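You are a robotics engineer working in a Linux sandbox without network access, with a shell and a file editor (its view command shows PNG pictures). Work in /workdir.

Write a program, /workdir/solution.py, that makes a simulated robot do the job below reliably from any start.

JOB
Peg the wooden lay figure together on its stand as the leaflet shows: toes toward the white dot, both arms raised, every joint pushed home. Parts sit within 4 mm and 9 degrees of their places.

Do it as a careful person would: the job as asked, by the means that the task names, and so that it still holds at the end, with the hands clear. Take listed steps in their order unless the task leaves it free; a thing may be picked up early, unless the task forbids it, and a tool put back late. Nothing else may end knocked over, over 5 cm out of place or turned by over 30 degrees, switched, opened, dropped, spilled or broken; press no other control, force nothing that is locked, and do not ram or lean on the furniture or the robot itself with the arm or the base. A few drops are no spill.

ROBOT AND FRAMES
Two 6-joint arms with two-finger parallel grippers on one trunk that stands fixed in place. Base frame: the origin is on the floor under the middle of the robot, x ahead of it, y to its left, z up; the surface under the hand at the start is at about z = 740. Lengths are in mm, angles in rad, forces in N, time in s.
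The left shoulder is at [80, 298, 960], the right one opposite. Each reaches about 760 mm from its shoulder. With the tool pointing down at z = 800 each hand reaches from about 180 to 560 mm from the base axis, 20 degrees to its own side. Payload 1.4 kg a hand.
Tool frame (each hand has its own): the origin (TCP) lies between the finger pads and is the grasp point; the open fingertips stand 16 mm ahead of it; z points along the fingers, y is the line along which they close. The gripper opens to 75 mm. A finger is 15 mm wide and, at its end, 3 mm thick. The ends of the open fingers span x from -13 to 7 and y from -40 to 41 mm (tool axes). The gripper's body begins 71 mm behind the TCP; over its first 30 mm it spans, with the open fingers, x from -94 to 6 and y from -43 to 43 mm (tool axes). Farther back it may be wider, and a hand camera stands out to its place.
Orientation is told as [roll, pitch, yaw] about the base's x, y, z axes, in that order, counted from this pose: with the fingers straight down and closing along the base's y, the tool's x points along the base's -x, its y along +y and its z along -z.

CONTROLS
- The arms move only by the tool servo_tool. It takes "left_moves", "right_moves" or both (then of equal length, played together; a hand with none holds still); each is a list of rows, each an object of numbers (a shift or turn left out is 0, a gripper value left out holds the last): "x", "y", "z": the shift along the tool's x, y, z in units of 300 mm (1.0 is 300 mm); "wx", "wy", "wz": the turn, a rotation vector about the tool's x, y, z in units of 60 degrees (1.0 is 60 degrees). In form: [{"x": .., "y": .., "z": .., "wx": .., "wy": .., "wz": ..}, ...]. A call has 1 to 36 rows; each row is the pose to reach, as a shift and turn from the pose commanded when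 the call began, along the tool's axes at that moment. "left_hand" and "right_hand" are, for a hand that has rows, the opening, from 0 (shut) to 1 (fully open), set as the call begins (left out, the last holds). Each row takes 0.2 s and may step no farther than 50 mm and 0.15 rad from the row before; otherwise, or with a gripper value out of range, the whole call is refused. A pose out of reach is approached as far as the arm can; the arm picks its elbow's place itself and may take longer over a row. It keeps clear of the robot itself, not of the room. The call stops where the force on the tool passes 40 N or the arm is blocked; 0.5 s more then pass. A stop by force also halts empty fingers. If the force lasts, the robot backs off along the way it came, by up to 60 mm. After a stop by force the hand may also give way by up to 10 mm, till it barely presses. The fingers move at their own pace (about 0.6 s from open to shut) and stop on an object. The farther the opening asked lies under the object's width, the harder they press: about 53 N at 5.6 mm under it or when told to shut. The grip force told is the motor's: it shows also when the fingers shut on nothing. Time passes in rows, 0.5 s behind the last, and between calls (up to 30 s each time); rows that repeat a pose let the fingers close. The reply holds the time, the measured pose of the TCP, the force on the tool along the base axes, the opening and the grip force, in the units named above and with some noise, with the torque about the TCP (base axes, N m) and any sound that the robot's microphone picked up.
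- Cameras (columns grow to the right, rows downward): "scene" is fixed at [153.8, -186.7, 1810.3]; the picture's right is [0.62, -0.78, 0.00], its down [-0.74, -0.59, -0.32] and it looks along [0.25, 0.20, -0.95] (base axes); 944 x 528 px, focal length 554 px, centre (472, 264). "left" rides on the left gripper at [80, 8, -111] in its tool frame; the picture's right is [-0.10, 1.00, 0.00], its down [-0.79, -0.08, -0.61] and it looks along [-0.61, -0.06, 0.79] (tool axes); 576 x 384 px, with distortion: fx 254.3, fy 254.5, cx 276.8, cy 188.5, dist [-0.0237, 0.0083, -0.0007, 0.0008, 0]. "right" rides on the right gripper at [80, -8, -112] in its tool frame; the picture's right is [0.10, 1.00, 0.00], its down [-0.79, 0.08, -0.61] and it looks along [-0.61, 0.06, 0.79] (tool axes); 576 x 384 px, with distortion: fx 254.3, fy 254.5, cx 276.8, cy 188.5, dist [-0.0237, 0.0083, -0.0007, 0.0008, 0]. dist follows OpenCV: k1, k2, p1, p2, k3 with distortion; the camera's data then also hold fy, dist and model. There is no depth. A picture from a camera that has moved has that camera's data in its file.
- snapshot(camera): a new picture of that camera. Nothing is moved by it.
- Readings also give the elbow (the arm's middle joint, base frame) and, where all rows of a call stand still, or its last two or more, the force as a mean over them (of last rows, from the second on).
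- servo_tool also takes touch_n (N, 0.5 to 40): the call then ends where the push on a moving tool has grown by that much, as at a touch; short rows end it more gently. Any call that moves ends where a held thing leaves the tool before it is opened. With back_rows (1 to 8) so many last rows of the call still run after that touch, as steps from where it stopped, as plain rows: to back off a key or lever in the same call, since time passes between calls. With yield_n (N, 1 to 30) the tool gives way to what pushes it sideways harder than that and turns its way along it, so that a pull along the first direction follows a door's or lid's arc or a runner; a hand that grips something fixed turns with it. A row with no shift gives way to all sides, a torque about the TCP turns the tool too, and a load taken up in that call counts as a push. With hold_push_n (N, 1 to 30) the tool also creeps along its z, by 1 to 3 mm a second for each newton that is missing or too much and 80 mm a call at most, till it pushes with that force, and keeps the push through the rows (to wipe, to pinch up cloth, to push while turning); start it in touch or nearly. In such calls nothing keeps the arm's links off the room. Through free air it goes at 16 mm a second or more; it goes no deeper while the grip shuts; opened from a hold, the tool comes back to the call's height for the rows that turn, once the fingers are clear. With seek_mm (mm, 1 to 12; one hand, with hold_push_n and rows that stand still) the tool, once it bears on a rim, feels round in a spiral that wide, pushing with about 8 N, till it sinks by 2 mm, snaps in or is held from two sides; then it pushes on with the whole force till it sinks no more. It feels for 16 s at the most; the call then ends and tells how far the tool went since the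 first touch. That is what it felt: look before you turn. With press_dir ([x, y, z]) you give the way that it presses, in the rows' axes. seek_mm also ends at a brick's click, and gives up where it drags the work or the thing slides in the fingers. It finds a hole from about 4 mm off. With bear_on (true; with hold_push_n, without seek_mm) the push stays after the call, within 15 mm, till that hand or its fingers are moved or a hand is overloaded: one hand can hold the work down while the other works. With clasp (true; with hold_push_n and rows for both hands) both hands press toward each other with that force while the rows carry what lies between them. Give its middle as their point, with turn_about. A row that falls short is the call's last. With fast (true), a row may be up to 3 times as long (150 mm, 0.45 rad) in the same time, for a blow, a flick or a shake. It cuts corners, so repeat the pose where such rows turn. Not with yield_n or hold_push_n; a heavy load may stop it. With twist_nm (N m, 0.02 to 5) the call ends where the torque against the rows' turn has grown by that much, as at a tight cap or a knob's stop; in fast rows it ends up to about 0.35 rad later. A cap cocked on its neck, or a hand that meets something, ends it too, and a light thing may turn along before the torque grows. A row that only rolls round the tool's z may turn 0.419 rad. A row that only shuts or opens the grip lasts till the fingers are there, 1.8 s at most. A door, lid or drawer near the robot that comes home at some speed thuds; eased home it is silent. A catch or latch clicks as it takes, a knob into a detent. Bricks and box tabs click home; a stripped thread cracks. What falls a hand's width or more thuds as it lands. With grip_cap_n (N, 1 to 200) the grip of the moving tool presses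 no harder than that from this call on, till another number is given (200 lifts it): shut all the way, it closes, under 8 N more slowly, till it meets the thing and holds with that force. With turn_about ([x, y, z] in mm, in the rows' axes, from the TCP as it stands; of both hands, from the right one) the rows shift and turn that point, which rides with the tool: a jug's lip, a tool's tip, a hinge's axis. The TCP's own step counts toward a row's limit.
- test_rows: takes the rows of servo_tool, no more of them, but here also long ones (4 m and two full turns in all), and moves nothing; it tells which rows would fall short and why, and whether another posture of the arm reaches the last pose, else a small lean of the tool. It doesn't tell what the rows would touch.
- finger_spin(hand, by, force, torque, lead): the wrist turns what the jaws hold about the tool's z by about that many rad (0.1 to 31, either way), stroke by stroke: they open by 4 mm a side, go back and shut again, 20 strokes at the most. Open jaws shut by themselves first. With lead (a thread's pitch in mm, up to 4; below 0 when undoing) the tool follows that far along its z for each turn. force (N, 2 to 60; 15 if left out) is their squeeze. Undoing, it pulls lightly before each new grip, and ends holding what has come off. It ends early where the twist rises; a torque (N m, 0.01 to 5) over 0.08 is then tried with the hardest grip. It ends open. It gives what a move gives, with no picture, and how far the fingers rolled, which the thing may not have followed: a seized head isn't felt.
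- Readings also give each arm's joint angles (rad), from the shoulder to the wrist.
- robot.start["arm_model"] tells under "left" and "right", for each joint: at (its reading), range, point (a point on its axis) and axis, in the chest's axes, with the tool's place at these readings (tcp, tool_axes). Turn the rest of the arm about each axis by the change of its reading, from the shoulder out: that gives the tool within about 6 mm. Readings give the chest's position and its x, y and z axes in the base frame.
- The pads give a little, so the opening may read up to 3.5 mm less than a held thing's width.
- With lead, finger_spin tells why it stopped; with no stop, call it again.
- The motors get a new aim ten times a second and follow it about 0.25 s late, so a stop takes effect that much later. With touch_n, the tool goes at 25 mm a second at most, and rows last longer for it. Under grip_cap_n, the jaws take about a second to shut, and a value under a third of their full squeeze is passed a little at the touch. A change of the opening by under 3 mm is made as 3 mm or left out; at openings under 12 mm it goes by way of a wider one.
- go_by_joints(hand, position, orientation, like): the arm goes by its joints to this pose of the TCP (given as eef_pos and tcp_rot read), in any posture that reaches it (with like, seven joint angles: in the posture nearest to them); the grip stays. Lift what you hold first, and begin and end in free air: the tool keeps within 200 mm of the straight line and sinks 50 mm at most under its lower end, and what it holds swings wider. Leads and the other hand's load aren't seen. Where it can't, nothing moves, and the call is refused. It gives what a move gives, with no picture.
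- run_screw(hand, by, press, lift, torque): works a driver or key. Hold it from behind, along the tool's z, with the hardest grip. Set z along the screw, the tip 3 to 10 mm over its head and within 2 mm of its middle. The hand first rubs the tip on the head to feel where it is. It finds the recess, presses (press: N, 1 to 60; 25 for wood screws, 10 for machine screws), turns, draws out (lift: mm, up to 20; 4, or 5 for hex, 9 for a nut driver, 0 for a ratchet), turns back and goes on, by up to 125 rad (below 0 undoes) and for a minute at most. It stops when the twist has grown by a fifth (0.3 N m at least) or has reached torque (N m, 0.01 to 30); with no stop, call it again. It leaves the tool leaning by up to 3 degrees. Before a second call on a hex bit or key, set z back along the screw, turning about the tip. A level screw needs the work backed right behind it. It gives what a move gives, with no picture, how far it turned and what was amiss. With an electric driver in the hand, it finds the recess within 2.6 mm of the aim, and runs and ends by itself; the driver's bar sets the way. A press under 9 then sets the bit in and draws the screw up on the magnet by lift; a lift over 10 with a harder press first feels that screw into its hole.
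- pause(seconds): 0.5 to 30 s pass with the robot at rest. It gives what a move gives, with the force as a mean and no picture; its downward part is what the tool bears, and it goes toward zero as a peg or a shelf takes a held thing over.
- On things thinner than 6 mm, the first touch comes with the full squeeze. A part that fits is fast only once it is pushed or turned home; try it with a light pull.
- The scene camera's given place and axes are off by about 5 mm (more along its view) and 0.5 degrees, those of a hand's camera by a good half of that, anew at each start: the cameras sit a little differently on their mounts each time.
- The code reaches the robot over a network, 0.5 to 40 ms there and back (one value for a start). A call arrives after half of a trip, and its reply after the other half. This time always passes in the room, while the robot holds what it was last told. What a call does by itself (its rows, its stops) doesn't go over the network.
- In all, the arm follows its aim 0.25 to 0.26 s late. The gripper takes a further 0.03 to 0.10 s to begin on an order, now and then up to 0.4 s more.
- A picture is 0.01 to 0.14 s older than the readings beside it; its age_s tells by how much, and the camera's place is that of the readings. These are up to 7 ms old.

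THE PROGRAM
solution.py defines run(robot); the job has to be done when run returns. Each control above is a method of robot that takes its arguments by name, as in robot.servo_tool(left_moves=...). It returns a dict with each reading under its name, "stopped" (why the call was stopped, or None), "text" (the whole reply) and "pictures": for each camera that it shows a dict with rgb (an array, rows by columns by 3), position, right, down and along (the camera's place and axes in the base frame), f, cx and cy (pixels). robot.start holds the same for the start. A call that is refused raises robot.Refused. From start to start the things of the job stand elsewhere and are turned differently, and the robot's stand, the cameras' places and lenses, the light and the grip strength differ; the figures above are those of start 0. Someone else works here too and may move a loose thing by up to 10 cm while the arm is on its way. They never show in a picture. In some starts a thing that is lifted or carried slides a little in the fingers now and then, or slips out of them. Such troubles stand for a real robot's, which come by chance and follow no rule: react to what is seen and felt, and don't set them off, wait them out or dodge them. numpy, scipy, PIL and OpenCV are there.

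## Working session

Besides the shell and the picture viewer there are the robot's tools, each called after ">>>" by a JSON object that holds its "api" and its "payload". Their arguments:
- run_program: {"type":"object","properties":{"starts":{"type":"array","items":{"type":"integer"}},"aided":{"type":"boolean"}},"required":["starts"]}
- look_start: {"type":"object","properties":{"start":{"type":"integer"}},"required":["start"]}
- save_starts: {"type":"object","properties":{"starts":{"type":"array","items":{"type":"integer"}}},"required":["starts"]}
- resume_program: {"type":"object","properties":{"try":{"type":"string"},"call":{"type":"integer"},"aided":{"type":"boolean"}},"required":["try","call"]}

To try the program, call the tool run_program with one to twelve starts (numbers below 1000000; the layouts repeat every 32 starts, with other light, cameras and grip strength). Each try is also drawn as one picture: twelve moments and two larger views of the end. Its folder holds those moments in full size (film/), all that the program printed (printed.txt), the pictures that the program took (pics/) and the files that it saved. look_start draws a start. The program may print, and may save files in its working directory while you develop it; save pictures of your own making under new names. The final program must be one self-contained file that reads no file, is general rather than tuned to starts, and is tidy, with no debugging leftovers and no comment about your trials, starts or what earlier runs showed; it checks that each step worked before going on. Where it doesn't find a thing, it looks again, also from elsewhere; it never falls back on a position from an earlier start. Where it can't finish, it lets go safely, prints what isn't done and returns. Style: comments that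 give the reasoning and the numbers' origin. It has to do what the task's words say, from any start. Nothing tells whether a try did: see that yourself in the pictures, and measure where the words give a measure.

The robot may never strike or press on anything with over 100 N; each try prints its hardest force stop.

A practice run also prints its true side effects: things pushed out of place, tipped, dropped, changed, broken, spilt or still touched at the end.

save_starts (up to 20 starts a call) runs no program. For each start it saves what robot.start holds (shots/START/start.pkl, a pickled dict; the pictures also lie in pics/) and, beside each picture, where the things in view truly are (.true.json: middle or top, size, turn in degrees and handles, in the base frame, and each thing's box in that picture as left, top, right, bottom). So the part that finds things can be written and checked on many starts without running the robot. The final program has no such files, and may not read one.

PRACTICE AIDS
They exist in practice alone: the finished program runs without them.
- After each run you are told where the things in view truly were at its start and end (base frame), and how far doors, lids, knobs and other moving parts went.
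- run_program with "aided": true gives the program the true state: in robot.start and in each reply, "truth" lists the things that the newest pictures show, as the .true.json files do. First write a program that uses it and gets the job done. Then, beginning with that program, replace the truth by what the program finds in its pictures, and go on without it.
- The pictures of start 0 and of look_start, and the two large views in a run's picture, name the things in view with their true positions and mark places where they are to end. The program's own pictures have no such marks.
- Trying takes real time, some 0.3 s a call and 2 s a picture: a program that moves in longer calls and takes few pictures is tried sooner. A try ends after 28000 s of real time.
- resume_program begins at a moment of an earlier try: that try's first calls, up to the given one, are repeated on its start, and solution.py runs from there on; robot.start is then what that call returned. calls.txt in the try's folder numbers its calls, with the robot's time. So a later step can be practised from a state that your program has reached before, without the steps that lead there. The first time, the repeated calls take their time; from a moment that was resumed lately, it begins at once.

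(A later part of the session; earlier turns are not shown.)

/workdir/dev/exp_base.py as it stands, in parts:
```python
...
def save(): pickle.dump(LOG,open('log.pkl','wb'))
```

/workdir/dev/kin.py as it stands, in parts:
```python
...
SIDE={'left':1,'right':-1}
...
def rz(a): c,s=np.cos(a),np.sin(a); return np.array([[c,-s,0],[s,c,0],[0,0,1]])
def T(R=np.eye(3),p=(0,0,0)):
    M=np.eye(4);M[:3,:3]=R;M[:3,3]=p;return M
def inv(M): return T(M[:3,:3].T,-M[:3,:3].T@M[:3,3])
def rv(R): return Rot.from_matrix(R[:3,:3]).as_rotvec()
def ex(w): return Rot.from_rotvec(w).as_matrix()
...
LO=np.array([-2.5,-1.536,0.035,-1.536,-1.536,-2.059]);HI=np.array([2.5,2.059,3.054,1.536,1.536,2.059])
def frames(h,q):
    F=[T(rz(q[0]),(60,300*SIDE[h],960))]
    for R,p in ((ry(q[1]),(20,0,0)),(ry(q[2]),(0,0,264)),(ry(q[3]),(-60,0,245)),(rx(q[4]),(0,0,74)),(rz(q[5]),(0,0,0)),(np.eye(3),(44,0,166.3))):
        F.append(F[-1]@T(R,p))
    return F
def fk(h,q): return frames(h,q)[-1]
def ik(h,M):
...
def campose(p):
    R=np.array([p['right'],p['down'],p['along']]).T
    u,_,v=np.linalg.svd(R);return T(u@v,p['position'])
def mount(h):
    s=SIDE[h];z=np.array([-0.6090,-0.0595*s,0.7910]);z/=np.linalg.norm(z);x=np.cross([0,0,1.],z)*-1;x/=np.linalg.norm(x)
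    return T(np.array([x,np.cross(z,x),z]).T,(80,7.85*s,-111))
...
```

>>> {"api": "run_program", "payload": {"starts": [0,32,64]}}

```text
start 0: the program ran to its end; ended at 148 s after 134 calls; force stops 0; side effects: none; picture: runs/003_start0/film.png
truly, at the start (base frame, mm): figure foot middle [470.0, 405.0, 767.0], turned -90.0 degrees; figure foot middle [410.0, 1.0, 767.0], turned 33.0 degrees; figure shin middle [635.0, 268.0, 777.0], turned 5.0 degrees; figure shin middle [350.0, 65.0, 788.0], turned -87.0 degrees; figure thigh middle [551.0, 342.0, 790.0], turned -38.0 degrees; figure thigh middle [331.0, -84.0, 790.0], turned 55.0 degrees; figure pelvis middle [301.0, 221.0, 775.0], turned 165.0 degrees; figure waist ball middle [500.0, -91.0, 768.0], turned -3.0 degrees; figure torso middle [339.0, 443.0, 786.0], turned -79.0 degrees; figure neck middle [575.0, 279.0, 765.0], turned -2.0 degrees; figure head middle [504.0, -266.0, 773.0], turned 149.0 degrees; figure arm middle [376.0, 272.0, 766.0], turned -177.0 degrees; figure arm middle [390.0, -234.0, 766.0], turned -118.0 degrees; figure forearm middle [396.0, 351.0, 779.0], turned -102.0 degrees; figure forearm middle [506.0, -161.0, 779.0], turned -2.0 degrees; figure hand middle [568.0, 407.0, 769.0], turned 62.0 degrees
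truly, at the end (base frame, mm): figure foot middle [470.0, 405.0, 767.0], turned -90.0 degrees; figure foot middle [410.0, 1.0, 767.0], turned 33.0 degrees; figure shin middle [635.0, 268.0, 777.0], turned 5.0 degrees; figure shin middle [350.0, 65.0, 788.0], turned -87.0 degrees; figure thigh middle [551.0, 342.0, 790.0], turned -38.0 degrees; figure thigh middle [331.0, -84.0, 790.0], turned 55.0 degrees; figure pelvis middle [301.0, 221.0, 775.0], turned 165.0 degrees; figure waist ball middle [500.0, -91.0, 768.0], turned -3.0 degrees; figure torso middle [339.0, 443.0, 786.0], turned -79.0 degrees; figure neck middle [575.0, 279.0, 765.0], turned -2.0 degrees; figure head middle [504.0, -266.0, 773.0], turned 149.0 degrees; figure arm middle [376.0, 272.0, 766.0], turned -177.0 degrees; figure arm middle [390.0, -234.0, 766.0], turned -118.0 degrees; figure forearm middle [396.0, 351.0, 779.0], turned -102.0 degrees; figure forearm middle [506.0, -161.0, 779.0], turned -2.0 degrees; figure hand middle [568.0, 407.0, 769.0], turned 62.0 degrees
8 [-9.7  0.8 -0.1 -0.   2.   0.6]
left 19 [ 0.6 -2.   0.6 -1.  -0.3 -0.4]
left 20 [-2.3  2.7 -3.2  0.5  0.9  0.8]
   settle [-2.32  2.74 -3.25  0.54  0.87  0.84]
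   settle [-0.12  0.24 -0.35  0.12  0.11 -0.07]
   settled [-0.12  0.24 -0.35  0.12  0.11 -0.07]
left 21 [-6.  -1.7  3.8 -0.4  0.9 -0.6]
left 22 [ 2.2 -0.6 -0.4 -0.  -0.4  0.5]
right 1 [-3.2  0.2 -1.   0.3  1.  -0.1]
right 2 [ 1.7  2.6  0.1  0.9 -0.  -0.7]
right 3 [-6.8 -3.5 -2.1 -0.9  1.9  0.1]
right 4 [ 1.   0.6 -1.   0.3  0.2 -0.7]
   settle [ 0.98  0.56 -1.05  0.32  0.17 -0.74]
   settle [ 0.28 -1.24 -0.15 -0.14 -0.33  0.05]
   settle [ 0.78 -0.34  1.25 -0.19 -0.13  0.38]
   settle [-1.72 -0.24 -0.05 -0.21 -0.08  0.58]
   settle [-1.72  0.06 -1.45 -0.22  0.39  0.13]
   settled [ 0.18 -0.24  0.55 -0.03  0.34 -0.2 ]
right 5 [ 0.9  1.2 -0.7  0.2 -0.3  0.7]
right 6 [-6.9 -2.4 -2.9 -0.8  1.8  0.6]
right 7 [ 1.9  2.6  0.9  0.8 -0.8 -0.5]
right 8 [ 1.5  0.4 -0.5  0.2  0.   0.7]
   settle [ 1.48  0.42 -0.48  0.21  0.01  0.73]
   settle [ 0.28  0.72 -0.58 -0.01  0.2   0.14]
   settle [-0.82  0.22  0.02 -0.12  0.07 -0.38]
   settle [-2.02 -2.08  0.12 -0.05  0.16 -0.67]
   settle [-0.32  0.52  0.92 -0.07 -0.13 -0.37]
   settled [ 0.38 -0.38  0.62 -0.07 -0.13 -0.14]
right 9 [-6.6 -3.6  0.9 -0.6  1.7 -0.8]
right 10 [ 0.1  1.4 -0.9  0.2  0.1  0.9]
right 11 [ 1.5 -1.9 -0.6 -0.4 -0.4 -0.9]
right 12 [-6.8 -2.4  1.3 -0.4  1.4 -0.5]
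   settle [-6.76 -2.43  1.32 -0.36  1.44 -0.52]
   settle [ 3.74  2.27  0.22  0.83 -0.9   0.21]
   settle [ 3.74  2.37 -0.48  0.5  -0.88  0.22]
   settle [-0.06 -0.43 -0.88 -0.38  0.17  0.21]
   settle [-0.26 -1.53 -0.48 -0.45  0.28 -0.01]
   settled [-1.76 -1.33 -1.38 -0.56  0.42  0.12]
right 13 [ 2.1 -0.6  1.5 -0.3 -0.5  0.8]
right 14 [-1.1 -2.3 -1.6 -1.2  0.3  0.3]
right 15 [-7.3 -1.8 -0.4 -0.3  1.9 -0.2]
right 16 [ 3.4 -0.2  1.   0.  -0.6 -0.8]
   settle [ 3.42 -0.25  1.01  0.01 -0.55 -0.81]
   settle [-0.18 -0.15 -0.09  0.24  0.04  0.03]
   settled [-0.18 -0.15 -0.09  0.24  0.04  0.03]
right 17 [-1.  -1.4 -1.2 -0.3  0.6 -1.2]
right 18 [-6.4 -5.5 -1.7 -1.3  1.8  0.6]
right 19 [-3.1 -0.3 -2.1 -0.2  0.8  0.8]
right 20 [ 2.  -0.9  0.4 -0.2 -0.9  0.1]
   settle [ 1.98 -0.86  0.4  -0.23 -0.85  0.06]
   settle [ 0.08 -0.76  0.5  -0.3  -0.09  0.16]
   settle [-1.12 -0.16 -1.2  -0.14  0.35  0.04]
   settle [-0.42  0.14 -0.1   0.27  0.3  -0.17]
   settled [-0.42  0.14 -0.1   0.27  0.3  -0.17]
right 21 [-1.3 -0.8 -0.4 -0.2  0.6 -0.5]
right 22 [1.  3.9 0.4 0.8 0.  0.8]
t1 1798639969.676663

start 32: the program ran to its end; ended at 151 s after 147 calls; force stops 0; side effects: none; picture: runs/003_start32/film.png
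truly, at the start (base frame, mm): figure foot middle [470.0, 405.0, 767.0], turned -90.0 degrees; figure foot middle [410.0, 1.0, 767.0], turned 33.0 degrees; figure shin middle [635.0, 268.0, 777.0], turned 5.0 degrees; figure shin middle [350.0, 65.0, 788.0], turned -87.0 degrees; figure thigh middle [551.0, 342.0, 790.0], turned -38.0 degrees; figure thigh middle [331.0, -84.0, 790.0], turned 55.0 degrees; figure pelvis middle [301.0, 221.0, 775.0], turned 165.0 degrees; figure waist ball middle [500.0, -91.0, 768.0], turned -3.0 degrees; figure torso middle [339.0, 443.0, 786.0], turned -79.0 degrees; figure neck middle [575.0, 279.0, 765.0], turned -2.0 degrees; figure head middle [504.0, -266.0, 773.0], turned 149.0 degrees; figure arm middle [376.0, 272.0, 766.0], turned -177.0 degrees; figure arm middle [390.0, -234.0, 766.0], turned -118.0 degrees; figure forearm middle [396.0, 351.0, 779.0], turned -102.0 degrees; figure forearm middle [506.0, -161.0, 779.0], turned -2.0 degrees; figure hand middle [568.0, 407.0, 769.0], turned 62.0 degrees
truly, at the end (base frame, mm): figure foot middle [470.0, 405.0, 767.0], turned -90.0 degrees; figure foot middle [410.0, 1.0, 767.0], turned 33.0 degrees; figure shin middle [635.0, 268.0, 777.0], turned 5.0 degrees; figure shin middle [350.0, 65.0, 788.0], turned -87.0 degrees; figure thigh middle [551.0, 342.0, 790.0], turned -38.0 degrees; figure thigh middle [331.0, -84.0, 790.0], turned 55.0 degrees; figure pelvis middle [301.0, 221.0, 775.0], turned 165.0 degrees; figure waist ball middle [500.0, -91.0, 768.0], turned -3.0 degrees; figure torso middle [339.0, 443.0, 786.0], turned -79.0 degrees; figure neck middle [575.0, 279.0, 765.0], turned -2.0 degrees; figure head middle [504.0, -266.0, 773.0], turned 149.0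 degrees; figure arm middle [376.0, 272.0, 766.0], turned -177.0 degrees; figure arm middle [390.0, -234.0, 766.0], turned -118.0 degrees; figure forearm middle [396.0, 351.0, 779.0], turned -102.0 degrees; figure forearm middle [506.0, -161.0, 779.0], turned -2.0 degrees; figure hand middle [568.0, 407.0, 769.0], turned 62.0 degrees
.01  0.01]
   settle [ 0.58 -0.66  0.15 -0.08 -0.18 -0.25]
   settle [-0.12 -0.66  0.05 -0.08 -0.23 -0.38]
   settle [ 0.98 -0.46  0.95 -0.18 -0.33 -0.31]
   settled [ 0.98 -1.86  2.45 -0.28 -0.51 -0.39]
left 21 [-4.3 -0.2  0.9 -0.4  0.5 -0.5]
left 22 [ 1.4  3.3  1.   0.1 -0.4  0.5]
right 1 [-1.  -2.6 -3.3  0.1  0.8 -0.2]
right 2 [-1.   2.7 -1.2  1.  -0.1 -0.6]
right 3 [-6.  -2.4 -3.3 -0.8  2.1  0.1]
right 4 [ 0.6  1.2 -1.5  0.5  0.  -0.6]
   settle [ 0.58  1.16 -1.55  0.48  0.   -0.56]
   settle [ 0.48 -0.44  0.85  0.04 -0.12 -0.16]
   settle [-0.12 -0.14  0.85 -0.11 -0.    0.09]
   settle [-0.42 -0.74 -0.25 -0.15  0.14  0.12]
   settle [-0.82 -0.24 -0.45 -0.15  0.14  0.23]
   settled [-1.52 -0.54 -1.85 -0.3   0.26  0.08]
right 5 [ 0.2  0.8 -0.7  0.4 -0.3  0.8]
right 6 [-7.2  0.3 -1.8 -0.8  1.8  0.7]
right 7 [ 3.3  1.7  1.7  0.9 -0.9 -0.7]
right 8 [ 2.3 -0.1 -3.   0.2 -0.1  0.9]
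   settle [ 2.28 -0.08 -2.98  0.22 -0.15  0.86]
   settle [-1.32  0.52 -0.68  0.05  0.45 -0.27]
   settle [-0.42  0.02  1.82 -0.11 -0.09 -0.37]
   settle [-0.02 -0.78  1.62 -0.15 -0.05 -0.49]
   settle [-0.82 -0.98 -0.58 -0.18  0.27 -0.39]
   settled [-1.22 -0.48 -0.48 -0.25  0.18  0.01]
right 9 [-5.8 -3.6 -2.3 -0.7  1.5 -0.8]
right 10 [-1.9  3.8 -1.4  0.4  0.3  1. ]
right 11 [ 0.4 -0.   3.7 -0.1 -0.6 -1.2]
right 12 [-5.5 -2.9  1.8 -0.2  1.3 -0.5]
   settle [-5.46 -2.93  1.82 -0.2   1.26 -0.48]
   settle [ 2.84  2.57  0.42  0.57 -0.67  0.05]
   settle [ 3.24  1.77 -0.28  0.56 -0.79  0.02]
   settle [ 0.24  0.47 -0.48  0.02 -0.16  0.19]
   settle [-0.16 -0.83 -0.68 -0.29  0.11  0.03]
   settled [ 0.24 -0.33  0.32 -0.38  0.17  0.09]
right 13 [ 2.5 -3.3 -2.2 -0.4 -0.6  0.6]
right 14 [-0.8 -2.6 -1.7 -1.   0.5  0.5]
right 15 [-7.  -2.1 -3.7 -0.3  2.1 -0.2]
right 16 [ 1.7 -0.2 -2.7  0.  -0.7 -0.7]
   settle [ 1.72 -0.25 -2.69  0.04 -0.66 -0.69]
   settle [-0.08 -0.05  0.61 -0.02 -0.02 -0.19]
   settle [-0.38  0.45  0.11 -0.14  0.42  0.04]
   settle [-2.28 -1.05 -0.19 -0.14  0.42  0.04]
   settle [-0.28 -0.05  1.01 -0.    0.34  0.08]
   settled [-1.28  0.85 -0.29  0.1  -0.05  0.37]
right 17 [-5.3 -4.1 -1.2 -0.5  0.6 -1.3]
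right 18 [-9.6 -6.1 -1.4 -1.4  1.5  0.6]
right 19 [-4.3  0.1 -0.9 -0.5  0.6  1. ]
right 20 [ 5.3 -2.3  1.  -0.2 -1.1 -0. ]
   settle [ 5.28 -2.26  1.   -0.21 -1.09 -0.03]
   settle [-0.12  0.14  0.5  -0.01  0.1   0.4 ]
   settled [-0.12  0.14  0.5  -0.01  0.1   0.4 ]
right 21 [-9.3 -1.8 -0.7 -0.6  2.5 -1. ]
right 22 [ 2.9  4.6 -0.8  0.8 -0.2  0.8]
t1 1798639975.2612536

start 64: the program ran to its end; ended at 154 s after 143 calls; force stops 0; side effects: none; picture: runs/003_start64/film.png
truly, at the start (base frame, mm): figure foot middle [470.0, 405.0, 767.0], turned -90.0 degrees; figure foot middle [410.0, 1.0, 767.0], turned 33.0 degrees; figure shin middle [635.0, 268.0, 777.0], turned 5.0 degrees; figure shin middle [350.0, 65.0, 788.0], turned -87.0 degrees; figure thigh middle [551.0, 342.0, 790.0], turned -38.0 degrees; figure thigh middle [331.0, -84.0, 790.0], turned 55.0 degrees; figure pelvis middle [301.0, 221.0, 775.0], turned 165.0 degrees; figure waist ball middle [500.0, -91.0, 768.0], turned -3.0 degrees; figure torso middle [339.0, 443.0, 786.0], turned -79.0 degrees; figure neck middle [575.0, 279.0, 765.0], turned -2.0 degrees; figure head middle [504.0, -266.0, 773.0], turned 149.0 degrees; figure arm middle [376.0, 272.0, 766.0], turned -177.0 degrees; figure arm middle [390.0, -234.0, 766.0], turned -118.0 degrees; figure forearm middle [396.0, 351.0, 779.0], turned -102.0 degrees; figure forearm middle [506.0, -161.0, 779.0], turned -2.0 degrees; figure hand middle [568.0, 407.0, 769.0], turned 62.0 degrees
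truly, at the end (base frame, mm): figure foot middle [470.0, 405.0, 767.0], turned -90.0 degrees; figure foot middle [410.0, 1.0, 767.0], turned 33.0 degrees; figure shin middle [635.0, 268.0, 777.0], turned 5.0 degrees; figure shin middle [350.0, 65.0, 788.0], turned -87.0 degrees; figure thigh middle [551.0, 342.0, 790.0], turned -38.0 degrees; figure thigh middle [331.0, -84.0, 790.0], turned 55.0 degrees; figure pelvis middle [301.0, 221.0, 775.0], turned 165.0 degrees; figure waist ball middle [500.0, -91.0, 768.0], turned -3.0 degrees; figure torso middle [339.0, 443.0, 786.0], turned -79.0 degrees; figure neck middle [575.0, 279.0, 765.0], turned -2.0 degrees; figure head middle [504.0, -266.0, 773.0], turned 149.0 degrees; figure arm middle [376.0, 272.0, 766.0], turned -177.0 degrees; figure arm middle [390.0, -234.0, 766.0], turned -118.0 degrees; figure forearm middle [396.0, 351.0, 779.0], turned -102.0 degrees; figure forearm middle [506.0, -161.0, 779.0], turned -2.0 degrees; figure hand middle [568.0, 407.0, 769.0], turned 62.0 degrees
.33 -0.31]
   settle [ 0.38 -1.06  0.15 -0.13 -0.23 -0.44]
   settled [ 0.38 -0.86  0.15  0.04 -0.21 -0.1 ]
left 21 [-6.6 -1.7  2.  -0.5  1.5 -0.5]
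left 22 [ 2.   0.3 -1.3  0.2 -0.4  0.5]
right 1 [-3.6 -1.2 -0.8  0.2  1.  -0.2]
right 2 [ 1.3  3.3  0.8  0.8  0.2 -0.7]
right 3 [-6.7 -2.9 -3.6 -1.2  1.9  0.1]
right 4 [ 2.   0.7 -0.4  0.3  0.1 -0.6]
   settle [ 1.98  0.66 -0.45  0.33  0.12 -0.59]
   settle [-0.12  0.76 -0.35  0.17  0.07 -0.08]
   settle [-0.72  0.06 -0.15 -0.01  0.08  0.06]
   settle [-0.12 -0.74 -0.25 -0.12  0.05  0.06]
   settle [ 0.08  0.06  0.75  0.03 -0.07  0.15]
   settled [-0.32  0.46  0.95 -0.08 -0.1   0.15]
right 5 [ 1.1  1.  -0.1  0.3 -0.3  0.9]
right 6 [-8.  -2.3 -2.5 -0.7  2.1  0.8]
right 7 [ 2.3  2.5  0.8  0.9 -0.8 -0.5]
right 8 [ 1.5  0.9 -0.6  0.4  0.   1.1]
   settle [ 1.48  0.92 -0.58  0.37  0.03  1.08]
   settle [-0.92  0.12 -0.08  0.21  0.01 -0.53]
   settle [-0.32  0.72  1.82  0.12  0.09 -0.65]
   settle [-1.52 -0.88 -1.08 -0.07  0.56 -0.69]
   settle [-0.32 -0.58  0.32 -0.4  -0.07  0.01]
   settled [-0.02 -0.48 -0.98 -0.31 -0.15  0.37]
right 9 [-6.8 -3.5  0.9 -0.5  1.7 -0.7]
right 10 [1.2 2.2 0.3 0.4 0.  1.1]
right 11 [ 1.6 -2.4 -0.1  0.  -0.6 -1.1]
right 12 [-6.2 -1.5  2.6 -0.1  1.4 -0.3]
   settle [-6.16 -1.53  2.62 -0.14  1.36 -0.33]
   settle [ 4.04  2.07 -0.38  0.5  -1.09 -0.22]
   settle [ 3.14  1.37 -0.68  0.42 -0.9   0.04]
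   settle [-0.06 -0.03 -0.58 -0.13  0.14  0.06]
   settled [-0.06 -0.03 -0.58 -0.13  0.14  0.06]
right 13 [ 2.4 -0.7  0.5 -0.3 -0.5  0.6]
right 14 [-1.9 -2.4 -1.4 -0.9  0.2  0.4]
right 15 [-6.8 -2.3 -1.1 -0.   2.1 -0.5]
right 16 [ 3.7  0.9  0.5 -0.  -0.4 -0.9]
   settle [ 3.72  0.85  0.51 -0.02 -0.44 -0.92]
   settle [-0.08 -0.55 -0.29 -0.   -0.08  0.15]
   settle [-1.18 -0.65 -0.19  0.12  0.07  0.39]
   settle [-1.18  0.15 -0.29  0.04  0.17  0.48]
   settle [-1.08  0.25  0.11  0.07  0.06  0.48]
   settled [-0.78 -0.25  0.01  0.04  0.17  0.03]
right 17 [-2.3 -2.7 -1.5 -0.3  0.8 -1.3]
right 18 [-7.9 -4.8 -1.  -1.1  1.8  0.5]
right 19 [-2.8  0.6 -1.1 -0.2  0.7  0.9]
right 20 [ 4.2 -2.3  1.3 -0.3 -1.1  0.3]
   settle [ 4.18 -2.26  1.3  -0.3  -1.07  0.27]
   settle [-0.72  0.14 -0.5   0.02  0.39 -0.  ]
   settle [-2.72  2.04 -0.6   0.15  0.6   0.05]
   settle [-1.72 -0.76 -1.2   0.06  0.67 -0.4 ]
   settle [-1.22  0.74 -1.    0.14  0.49 -0.12]
   settled [-0.12  0.54  0.6   0.08 -0.02  0.05]
right 21 [-11.3  -3.6  -0.7  -0.7   2.5  -0.6]
right 22 [ 1.1  2.5  0.5  0.8 -0.2  1. ]
t1 1798639972.9683256
```

```bash
cd /workdir; head -2 runs/003_start0/printed.txt; cat > dev/vis0.py <<'E'
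import sys;sys.path.insert(0,'/workdir/dev')
from kin import *
import cv2,pickle
np.set_printoptions(precision=2,suppress=True,linewidth=160)
class Cam:
    def __init__(s,p,M=None):
        s.p=p;s.M=campose(p) if M is None else M;s.rgb=p['rgb']
        s.K=np.array([[p['f'],0,p['cx']],[0,p.get('fy',p['f']),p['cy']],[0,0,1.]]);s.d=np.array(p.get('dist',np.zeros(5)),float)
    def proj(s,X,M=None):
        M=s.M if M is None else M
        c=(np.asarray(X,float)-M[:3,3])@M[:3,:3]
        z=np.maximum(c[...,2],1e-3);x=c[...,0]/z;y=c[...,1]/z;r2=np.minimum(x*x+y*y,4);k1,k2,p1,p2,k3=s.d
        g=1+k1*r2+k2*r2*r2
        return np.stack([s.K[0,0]*(x*g+2*p1*x*y+p2*(r2+2*x*x))+s.K[0,2],s.K[1,1]*(y*g+p1*(r2+2*y*y)+2*p2*x*y)+s.K[1,2]],-1)
    def rays(s,uv):
        n=cv2.undistortPoints(np.asarray(uv,float).reshape(-1,1,2),s.K,s.d).reshape(-1,2)
        return np.c_[n,np.ones(len(n))]
    def onplane(s,uv,z,M=None):
        M=s.M if M is None else M
        d=s.rays(uv)@M[:3,:3].T;return M[:3,3]+d*((z-M[2,3])/d[:,2])[:,None]
    def ortho(s,z=751,x=(150,800),y=(-500,550),res=1.,img=None):
        X,Y=np.meshgrid(np.arange(x[1],x[0],-res),np.arange(y[1],y[0],-res),indexing='ij')
        uv=s.proj(np.stack([X,Y,np.full_like(X,z)],-1)).astype(np.float32)
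        return cv2.remap(s.rgb if img is None else img,uv[...,0],uv[...,1],cv2.INTER_LINEAR)
def load(run): return pickle.load(open('/workdir/runs/%s/log.pkl'%run,'rb'))
def sheet(ims,n,name,f=1):
    ims=[cv2.resize(i,None,fx=f,fy=f,interpolation=cv2.INTER_CUBIC if f>1 else cv2.INTER_AREA) if f!=1 else i for i in ims]
    H=max(i.shape[0] for i in ims);W=max(i.shape[1] for i in ims)
    ims=[cv2.copyMakeBorder(i if i.ndim==3 else np.dstack([i]*3),0,H-i.shape[0],0,W-i.shape[1],0) for i in ims]
    while len(ims)%n: ims.append(ims[0]*0)
    cv2.imwrite('/workdir/v/%s.png'%name,np.vstack([np.hstack(ims[i:i+n]) for i in range(0,len(ims),n)])[...,::-1])
E
python3 -c "
import sys;sys.path.insert(0,'dev')
from vis0 import *
L=load('003_start32');P=[e for e in L if e['kind']=='pic']
sheet([Cam(P[i]['p']).ortho(res=1.5) for i in (0,1,2,30,31,-1)],2,'a')
"
```

```text
t0 1798639793.1269822
/workdir/runs/003_start0 True
```

View /workdir/v/a.png

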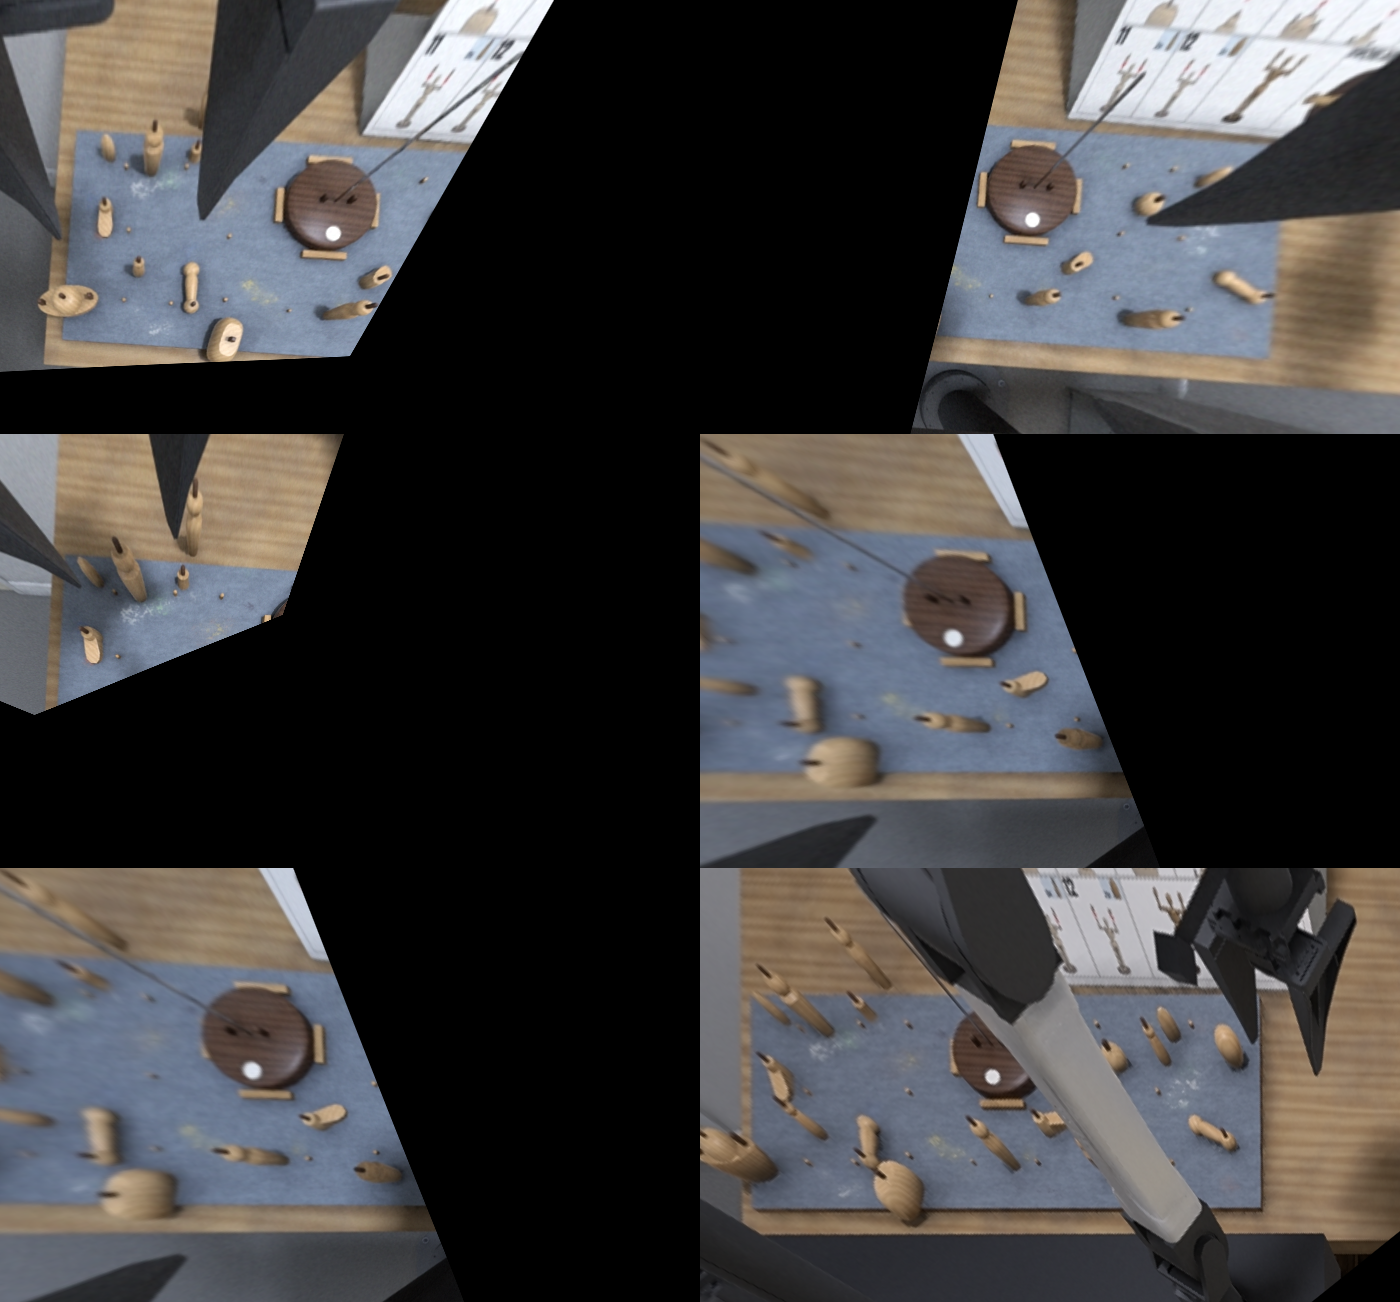

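```bash
cd /workdir; cat > dev/b1.py <<'E'
from vis0 import *
out=[]
for s in (0,2,8,9,11,12,13,15):
    r=pickle.load(open('/workdir/shots/%d/start.pkl'%s,'rb'))
    c=Cam(r['pictures']['scene']);o=c.ortho(x=(100,800),y=(-600,600))
    f=o.astype(float);m=((f[...,2]-f[...,0])/(f.sum(2)+20)>0.05)&(f.sum(2)>150)
    m=cv2.morphologyEx(m.astype(np.uint8),cv2.MORPH_OPEN,np.ones((5,5)))
    m=cv2.morphologyEx(m,cv2.MORPH_CLOSE,np.ones((15,15)))
    n,l,st,_=cv2.connectedComponentsWithStats(m);k=1+np.argmax(st[1:,4])
    (cx,cy),(w,h),a=cv2.minAreaRect(np.argwhere(l==k)[:,::-1].astype(np.float32))
    if w<h: w,h,a=h,w,a-90
    print(s,800-cy,600-cx,w,h,a)
    A=cv2.getRotationMatrix2D((cx,cy),a,1);A[:,2]+=[420-cx,190-cy]
    out.append(cv2.warpAffine(o,A,(840,380)))
sheet(out,2,'a')
E
cd dev; python3 b1.py
```

```text
0 446.5 78.0 760.0 317.0 0.0
2 500.9591064453125 86.5546875 758.4984130859375 316.43865966796875 0.3781844675540924
8 503.37799072265625 86.3802490234375 760.3251953125 317.2467346191406 0.5329686403274536
9 402.95697021484375 30.111083984375 753.7313842773438 316.4609069824219 -0.35921478271484375
11 507.5531921386719 -30.6016845703125 795.42626953125 325.90533447265625 -0.6389617919921875
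12 455.6376037597656 93.8592529296875 765.0543212890625 318.8561706542969 0.14112232625484467
13 453.50006103515625 -98.5 504.99993896484375 314.99993896484375 -0.0
15 526.0429077148438 137.1158447265625 675.620361328125 570.1869506835938 9.266043663024902
```

View /workdir/v/a.png

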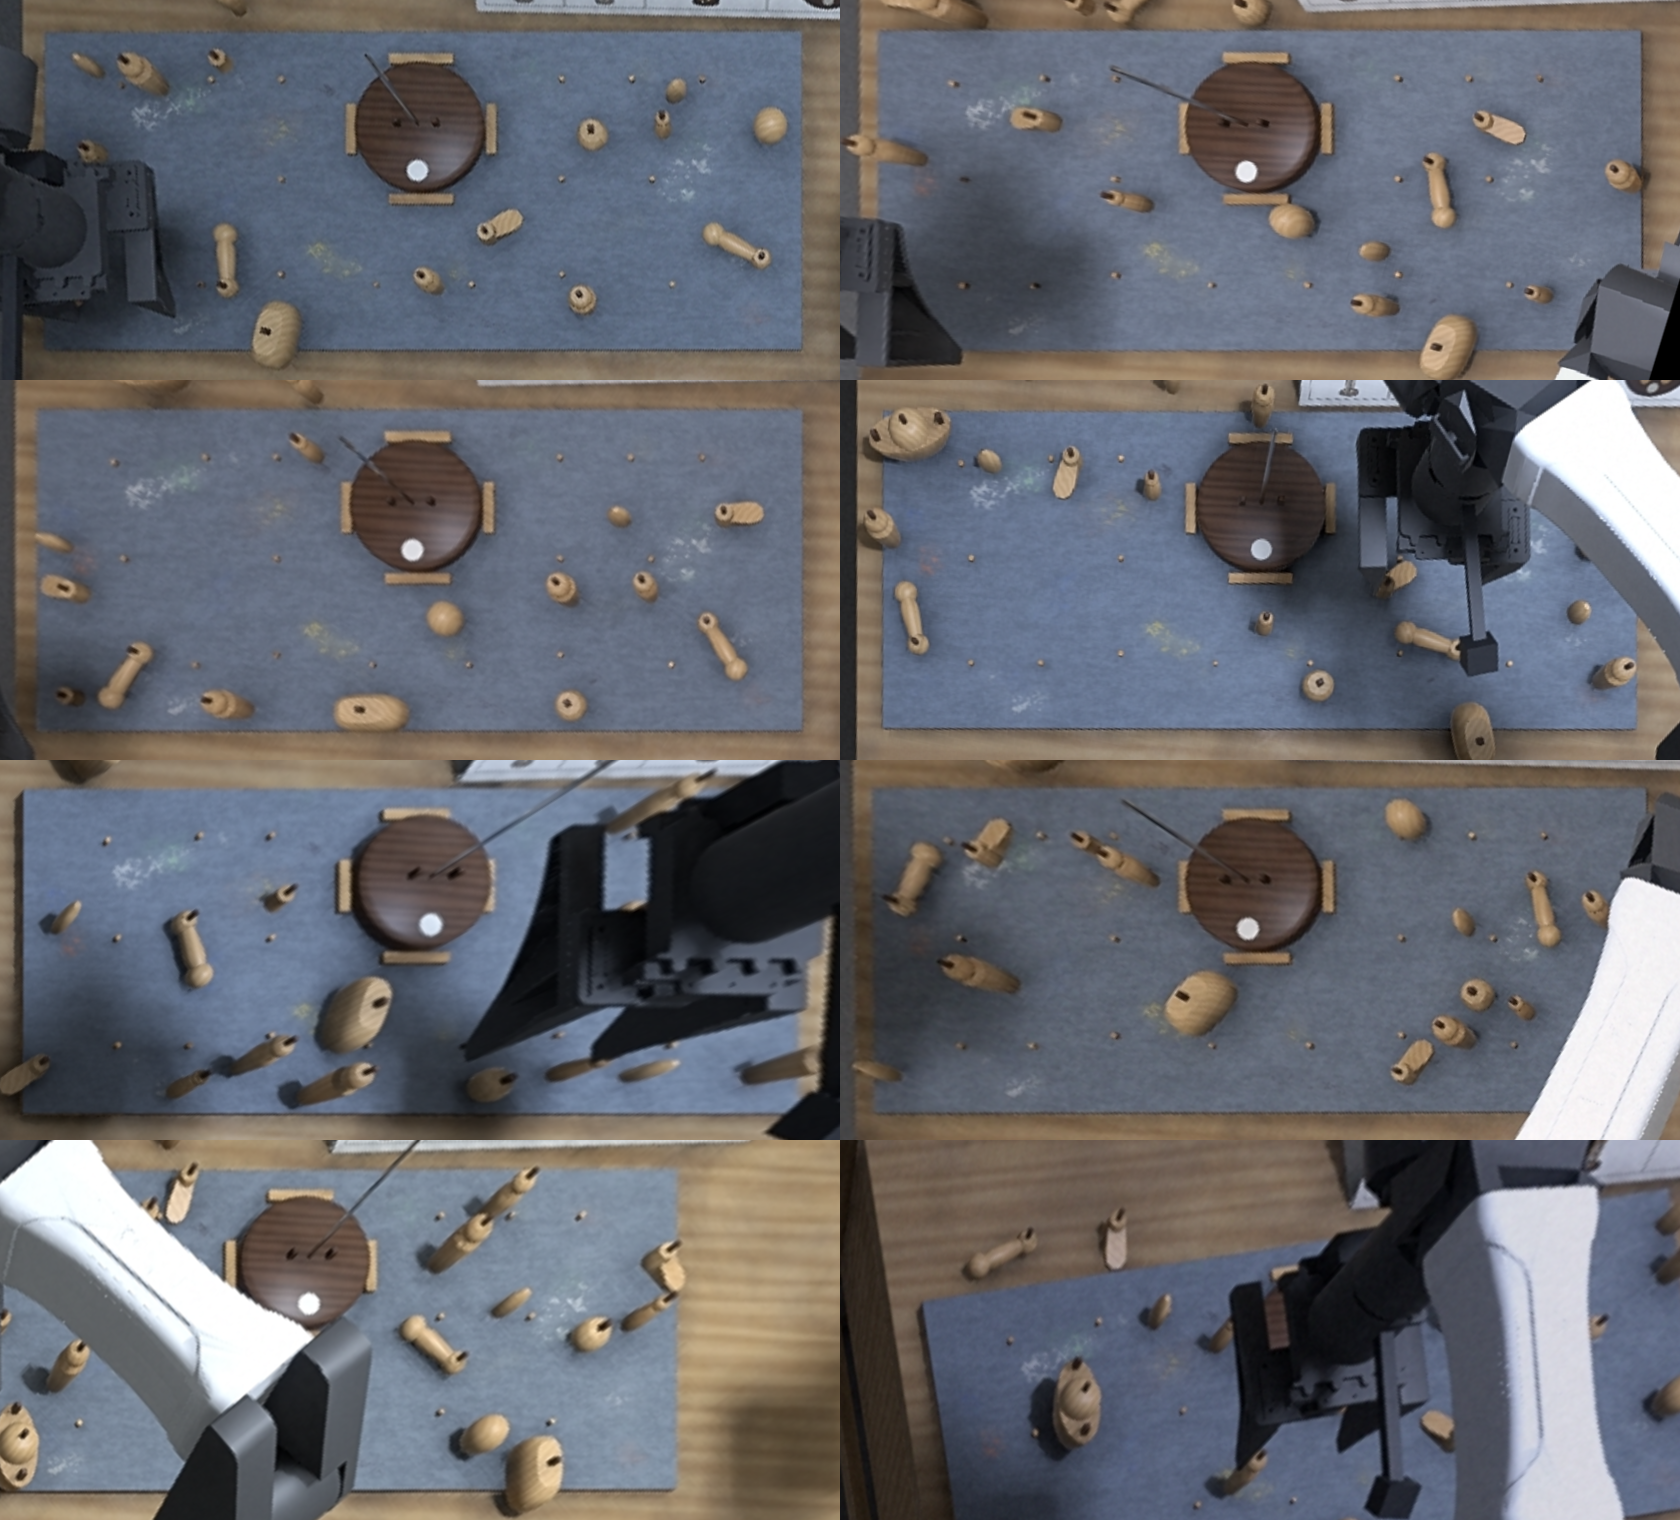

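```bash
cd /workdir/dev; cat > cal0.py <<'E'
from vis0 import *
from scipy.optimize import least_squares
from scipy.spatial import cKDTree
PINS=np.array([(112,300),(112,210),(112,140),(112,-140),(112,-210),(112,-280),(10,290),(10,140),(10,-140),(10,-230),(-85,140),(-85,-140),(-95,290),(-95,220),(-95,47),(-95,-47),(-95,-250)],float)
ZP=753.
def blobs(c):
    f=cv2.GaussianBlur(c.rgb.astype(np.float32),(0,0),0.7)
    w=(f[...,0]-f[...,2])/(f.sum(2)+15)
    bg=cv2.medianBlur(np.clip(w*400+128,0,255).astype(np.uint8),31).astype(np.float32);bg=(bg-128)/400
    d=w-bg
    n,l,st,ce=cv2.connectedComponentsWithStats((d>0.055).astype(np.uint8))
    out=[]
    for k in range(1,n):
        x,y,W,H,a=st[k]
        if a<3 or x<3 or y<3 or x+W>w.shape[1]-3 or y+H>w.shape[0]-3: continue
        X=c.onplane(ce[k],ZP)[0];z=(X-c.M[:3,3])@c.M[:3,2]
        if z<30 or z>700: continue
        dia=np.sqrt(4*a/np.pi)*z/c.K[0,0]
        if not 3.5<dia<12 or max(W,H)>2.2*min(W,H): continue
        sl=np.s_[y-3:y+H+3,x-3:x+W+3]
        ring=np.ones((H+6,W+6),bool);ring[1:-1,1:-1]=False
        if np.percentile(w[sl][ring],90)>-0.02 or f[sl].sum(2)[ring].min()<0.35*np.median(f[sl].sum(2)[ring]): continue
        g=d[sl];pk=g.max()
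        if pk<0.09: continue
        g=np.clip(g/pk-0.25,0,0.5);yy,xx=np.mgrid[sl]
        out.append([(g*xx).sum()/g.sum(),(g*yy).sum()/g.sum(),dia])
    return np.array(out).reshape(-1,3)
def pert(M,v): return M@T(ex(v[3:]/57.3),v[:3])
def match(c,B,P):
    X=c.onplane(B[:,:2],ZP)[:,:2];best=[]
    for i in range(len(X)):
        for j in range(len(P)):
            if np.linalg.norm(P[j,:2]-X[i])>55: continue
            for a in np.radians([-5,-2.5,0,2.5,5]):
                Y=(X-X[i])@rz(a)[:2,:2].T+P[j,:2];d,k=cKDTree(P[:,:2]).query(Y)
                best.append((np.exp(-(d/12)**2).sum(),d,k))
    if not best: return None
    _,d,k=max(best,key=lambda b:b[0]);ok=d<18
    for it in range(3):
        if ok.sum()<4: return None
        r=least_squares(lambda v:np.r_[(c.proj(P[k[ok]],pert(c.M,v))-B[ok,:2]).ravel(),v[:3]/20,v[3:]/6],np.zeros(6),loss='soft_l1')
        d,k=cKDTree(c.proj(P,pert(c.M,r.x))).query(B[:,:2]);ok=d<(6,4,3)[it]
    return (r.x,k[ok],B[ok,:2]) if ok.sum()>=4 else None
if __name__=='__main__':
    P=np.c_[PINS+[446.5,78],np.full(17,ZP)];D=[]
    for run in ('003_start0','003_start32','003_start64'):
        for i,e in enumerate(load(run)):
            if e['kind']=='move': last=e
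            if e['kind']=='pic' and e['c']!='scene':
                c=Cam(e['p']);B=blobs(c);m=match(c,B,P) if len(B)>3 else None
                if m: D.append(dict(run=run,h=e['c'],c=c,v=m[0],k=m[1],uv=m[2],cmd=last['cmd'],i=i,dia=np.median(B[:,2])))
        print(run,len(D),np.mean([len(d['k']) for d in D]),np.mean([d['dia'] for d in D]))
    pickle.dump(D,open('D.pkl','wb'))
    for d in D[:45:2]: 
        M=d['c'].M@inv(mount(d['h']));E=inv(M)@pert(d['c'].M,d['v'])@inv(mount(d['h']))
        print(d['h'],len(d['k']),E[:3,3],np.degrees(rv(E)),ik(d['h'],M))
E
python3 cal0.py
```

```text
003_start0 43 7.883720930232558 8.317766912391765
003_start32 87 7.67816091954023 8.299734634271536
003_start64 131 7.6106870229007635 8.315707080976654
left 8 [ 6.32 -3.68  5.13] [-0.95 -1.99 -3.45] [0.18 0.27 1.45 1.47 0.   0.03]
left 8 [6.9  1.32 3.09] [-0.51 -1.11 -2.65] [-0.58  0.23  1.35  1.19 -0.11 -0.77]
left 11 [4.17 2.01 3.13] [-0.54 -0.1  -2.71] [-0.72 -0.04  1.84  0.87 -0.13 -0.27]
left 9 [ 0.35 -1.62  4.06] [-0.5  -0.09 -2.97] [-0.15  0.61  1.04  1.46  0.01  0.02]
left 5 [ -0.87 -10.51   7.87] [-2.33  0.92 -2.74] [-0.51 -0.07  1.84  1.19 -0.09  0.48]
left 8 [ 9.03 -0.14  2.42] [-0.83 -0.66 -2.98] [-0.19 -0.51  1.85  1.25  0.15  0.15]
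left 9 [ 6.88 -2.09  4.99] [-1.09 -0.5  -2.86] [-0.71 -0.16  1.9   1.05 -0.01 -0.06]
left 6 [ 2.72 -5.31  1.81] [-1.07 -0.51 -2.97] [ 0.17  0.08  2.4  -0.04  0.32  0.35]
left 9 [ 9.45 -2.78  4.73] [-1.06 -1.13 -2.62] [-0.57 -0.02  1.67  1.22 -0.01  0.05]
left 8 [ 4.14 -3.35  1.97] [-0.98 -0.34 -3.2 ] [0.1  0.06 2.13 0.63 0.05 0.01]
left 6 [-0.26 -6.52 -0.69] [-0.52  1.6  -2.91] [-0.54  0.04  1.97  0.37  0.21  0.67]
left 5 [ 7.42 -5.3  -0.47] [-2.18 -2.08 -3.7 ] [ 0.11  0.71  1.24  1.09 -0.01 -0.19]
right 6 [ 7.5  -1.6   3.89] [-0.75  4.11 -2.04] [ 0.56 -0.34  2.12  0.98  0.02 -0.65]
right 7 [ -2.72 -11.75   8.99] [ 3.38 -0.78 -1.71] [0.44 0.2  1.32 1.49 0.03 1.14]
right 8 [ 6.09 -4.14  5.83] [ 0.12  4.79 -1.05] [ 0.32  0.57  1.46  0.66 -0.2  -0.38]
right 10 [ 5.12 -1.86  3.76] [ 0.59  4.07 -1.  ] [ 0.23  0.13  1.36  1.25 -0.17 -0.41]
right 8 [ 7.61 -4.28  5.75] [ 0.05  4.08 -1.96] [ 0.5   0.53  1.59  0.74  0.06 -0.47]
right 5 [-26.84 -39.22 -16.3 ] [-0.44  7.02 -4.07] [ 0.32 -0.38  2.25  0.7  -0.09  0.82]
right 10 [ 3.44 -7.16  4.73] [ 2.88  3.34 -1.67] [ 0.46 -0.25  1.94  1.03 -0.03  0.19]
right 7 [ 7.76 -0.92  4.58] [ 0.37  3.83 -0.62] [ 0.1  -0.17  1.8   0.98 -0.28 -0.45]
right 8 [  7.11 -10.47   8.  ] [ 3.87  1.17 -2.  ] [0.51 0.08 1.46 1.08 0.04 0.55]
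right 9 [ 3.82 -4.97  6.21] [ 1.95  3.82 -3.19] [ 0.8  -0.08  1.61  1.08  0.34  0.  ]
left 4 [12.76  6.64 -3.7 ] [ 1.81 -3.23 -2.91] [ 0.02  0.62  1.41  0.85 -0.14 -0.45]
```

```bash
cd /workdir/dev; cat > cal1.py <<'E'
from cal0 import *
D=pickle.load(open('D.pkl','rb'))
def ikf(h,M):
    import kin
    lo,hi=kin.LO.copy(),kin.HI.copy();kin.LO-=.2;kin.HI+=.2;q=ik(h,M);kin.LO[:]=lo;kin.HI[:]=hi;return q
MASS=[(1,(0,0,130),1.2),(2,(-50,0,120),1.0),(3,(0,0,40),0.4),(4,(0,0,20),0.35),(5,(0,0,90),0.7)]
AX=[2,1,1,1,0,2]
def grav(h,q):
    F=frames(h,q);t=np.zeros(6)
    for k,c,m in MASS:
        p=(F[k]@np.r_[c,1])[:3]
        for j in range(k+1): t[j]+=np.cross((p-F[j][:3,3])/1000,[0,0,-9.81*m])@F[j][:3,AX[j]]
    return t
for d in D:
    d['M']=d['c'].M@inv(mount(d['h']));d['q']=ikf(d['h'],d['M']);d['g']=grav(d['h'],d['q']);d['qc']=ikf(d['h'],d['cmd'])
keys=sorted({(d['run'],d['h']) for d in D})
P0=np.c_[PINS+[446.5,78],np.full(17,ZP)]
def fit(use,P,key,verbose=True):
    DD=[d for d in D if (d['run'],d['h'])==key and len(d['k'])>=5]
    names=dict(off=[2]*6,mt=[3]*3+[.3]*3,base=[3,3,3,.5,.5,.5],comp=[.3]*6,gain=[1]*6,sin=[1]*12,back=[.5]*6,bsg=[.5]*6,tool=[5,5,5,3,3,3],link=[2]*4)
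    sig=np.concatenate([names[u] for u in use]);idx={};o=0
    for u in use: idx[u]=slice(o,o+len(names[u]));o+=len(names[u])
    def cam(x,d):
        g=lambda u:x[idx[u]] if u in idx else np.zeros(len(names[u]))
        q=d['q'];dq=g('off')+g('comp')*d['g']+g('gain')*(q-[0,.3,1.7,1,0,0])+g('sin')[:6]*np.sin(q)+g('sin')[6:]*np.cos(q)+g('back')*np.tanh((d['qc']-q)/.003)+g('bsg')*np.tanh(d['g']/.1)
        B=T(p=(60,300*SIDE[d['h']],960))
        return pert(B,g('base'))@inv(B)@pert(pert(fk(d['h'],q+np.radians(dq)),g('tool'))@mount(d['h']),g('mt'))
    def res(x): return np.concatenate([(d['c'].proj(P[d['k']],cam(x,d))-d['uv']).ravel() for d in DD])
    r=least_squares(lambda x:np.r_[res(x)/.3,x/sig],np.zeros(len(sig)),loss='soft_l1',f_scale=2)
    e=res(r.x)
    if verbose: print(key,'med %.2f p90 %.2f'%(np.median(abs(e)),np.percentile(abs(e),90)),{u:r.x[idx[u]].round(2).tolist() for u in use} if verbose>1 else '')
    for d in DD: d['Mfit']=cam(r.x,d)
    return DD
def refit_pins(P,DD,free):
    P=P.copy()
    for j in range(17):
        o=[(d,d['uv'][list(d['k']).index(j)]) for d in DD if j in d['k']]
        if o: P[j,:2]=least_squares(lambda x:np.concatenate([d['c'].proj(np.r_[x,ZP],d['Mfit'])-uv for d,uv in o]),P[j,:2],loss='soft_l1',f_scale=.5).x
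    return P
if __name__=='__main__':
    P=P0
    DD=[d for d in D if len(d['k'])>=6]
    for it in range(6):
        E=[]
        for d in DD:
            r=least_squares(lambda v:(d['c'].proj(P[d['k']],pert(d['c'].M,v))-d['uv']).ravel(),d['v'],loss='soft_l1',f_scale=.5);d['v']=r.x;d['Mfit']=pert(d['c'].M,r.x);E+=list(r.fun)
        print(np.median(np.abs(E)),np.percentile(np.abs(E),90));P=refit_pins(P,DD,0)
    print((P[:,:2]-[446.5,78]).round(1).tolist());np.save('P.npy',P)
    for use in (['off','mt','base'],['off','mt','base','comp'],['off','mt','base','comp','back'],['off','mt','base','comp','bsg'],['off','mt','base','comp','sin']):
        print(use)
        for k in keys[:4]: fit(use,P,k,1)
E
time python3 cal1.py
```

```text
0.19884222143788932 0.6336264858492271
0.11550654626424972 0.33664330361482087
0.09324509620098453 0.2653693441301854
0.08645710390315031 0.24314425561084363
0.08184926880755228 0.2314881204372199
0.07885935082012097 0.21633174445628356
[[106.2, 300.1], [111.2, 209.8], [111.0, 140.0], [111.0, -140.2], [111.2, -210.4], [111.4, -280.6], [10.4, 290.2], [10.5, 140.2], [10.5, -139.7], [10.5, -229.9], [-84.8, 140.6], [-85.0, -139.1], [-94.7, 290.0], [-94.8, 220.2], [-94.7, 46.0], [-94.9, -48.9], [-95.2, -249.5]]
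['off', 'mt', 'base']
('003_start0', 'left') med 0.38 p90 1.16 
('003_start0', 'right') med 0.39 p90 1.25 
('003_start32', 'left') med 0.68 p90 2.19 
('003_start32', 'right') med 0.81 p90 2.77 
['off', 'mt', 'base', 'comp']
('003_start0', 'left') med 0.35 p90 1.01 
('003_start0', 'right') med 0.38 p90 1.21 
('003_start32', 'left') med 0.63 p90 1.88 
('003_start32', 'right') med 0.72 p90 2.56 
['off', 'mt', 'base', 'comp', 'back']
('003_start0', 'left') med 0.27 p90 0.86 
('003_start0', 'right') med 0.27 p90 0.99 
('003_start32', 'left') med 0.47 p90 1.65 
('003_start32', 'right') med 0.47 p90 1.60 
['off', 'mt', 'base', 'comp', 'bsg']
('003_start0', 'left') med 0.34 p90 0.97 
('003_start0', 'right') med 0.39 p90 1.21 
('003_start32', 'left') med 0.67 p90 1.87 
('003_start32', 'right') med 0.71 p90 2.59 
['off', 'mt', 'base', 'comp', 'sin']
('003_start0', 'left') med 0.32 p90 0.92 
('003_start0', 'right') med 0.35 p90 1.07 
('003_start32', 'left') med 0.63 p90 1.90 
('003_start32', 'right') med 0.59 p90 2.02 
real	0m34.746s
user	0m50.209s
sys	0m0.083s
```

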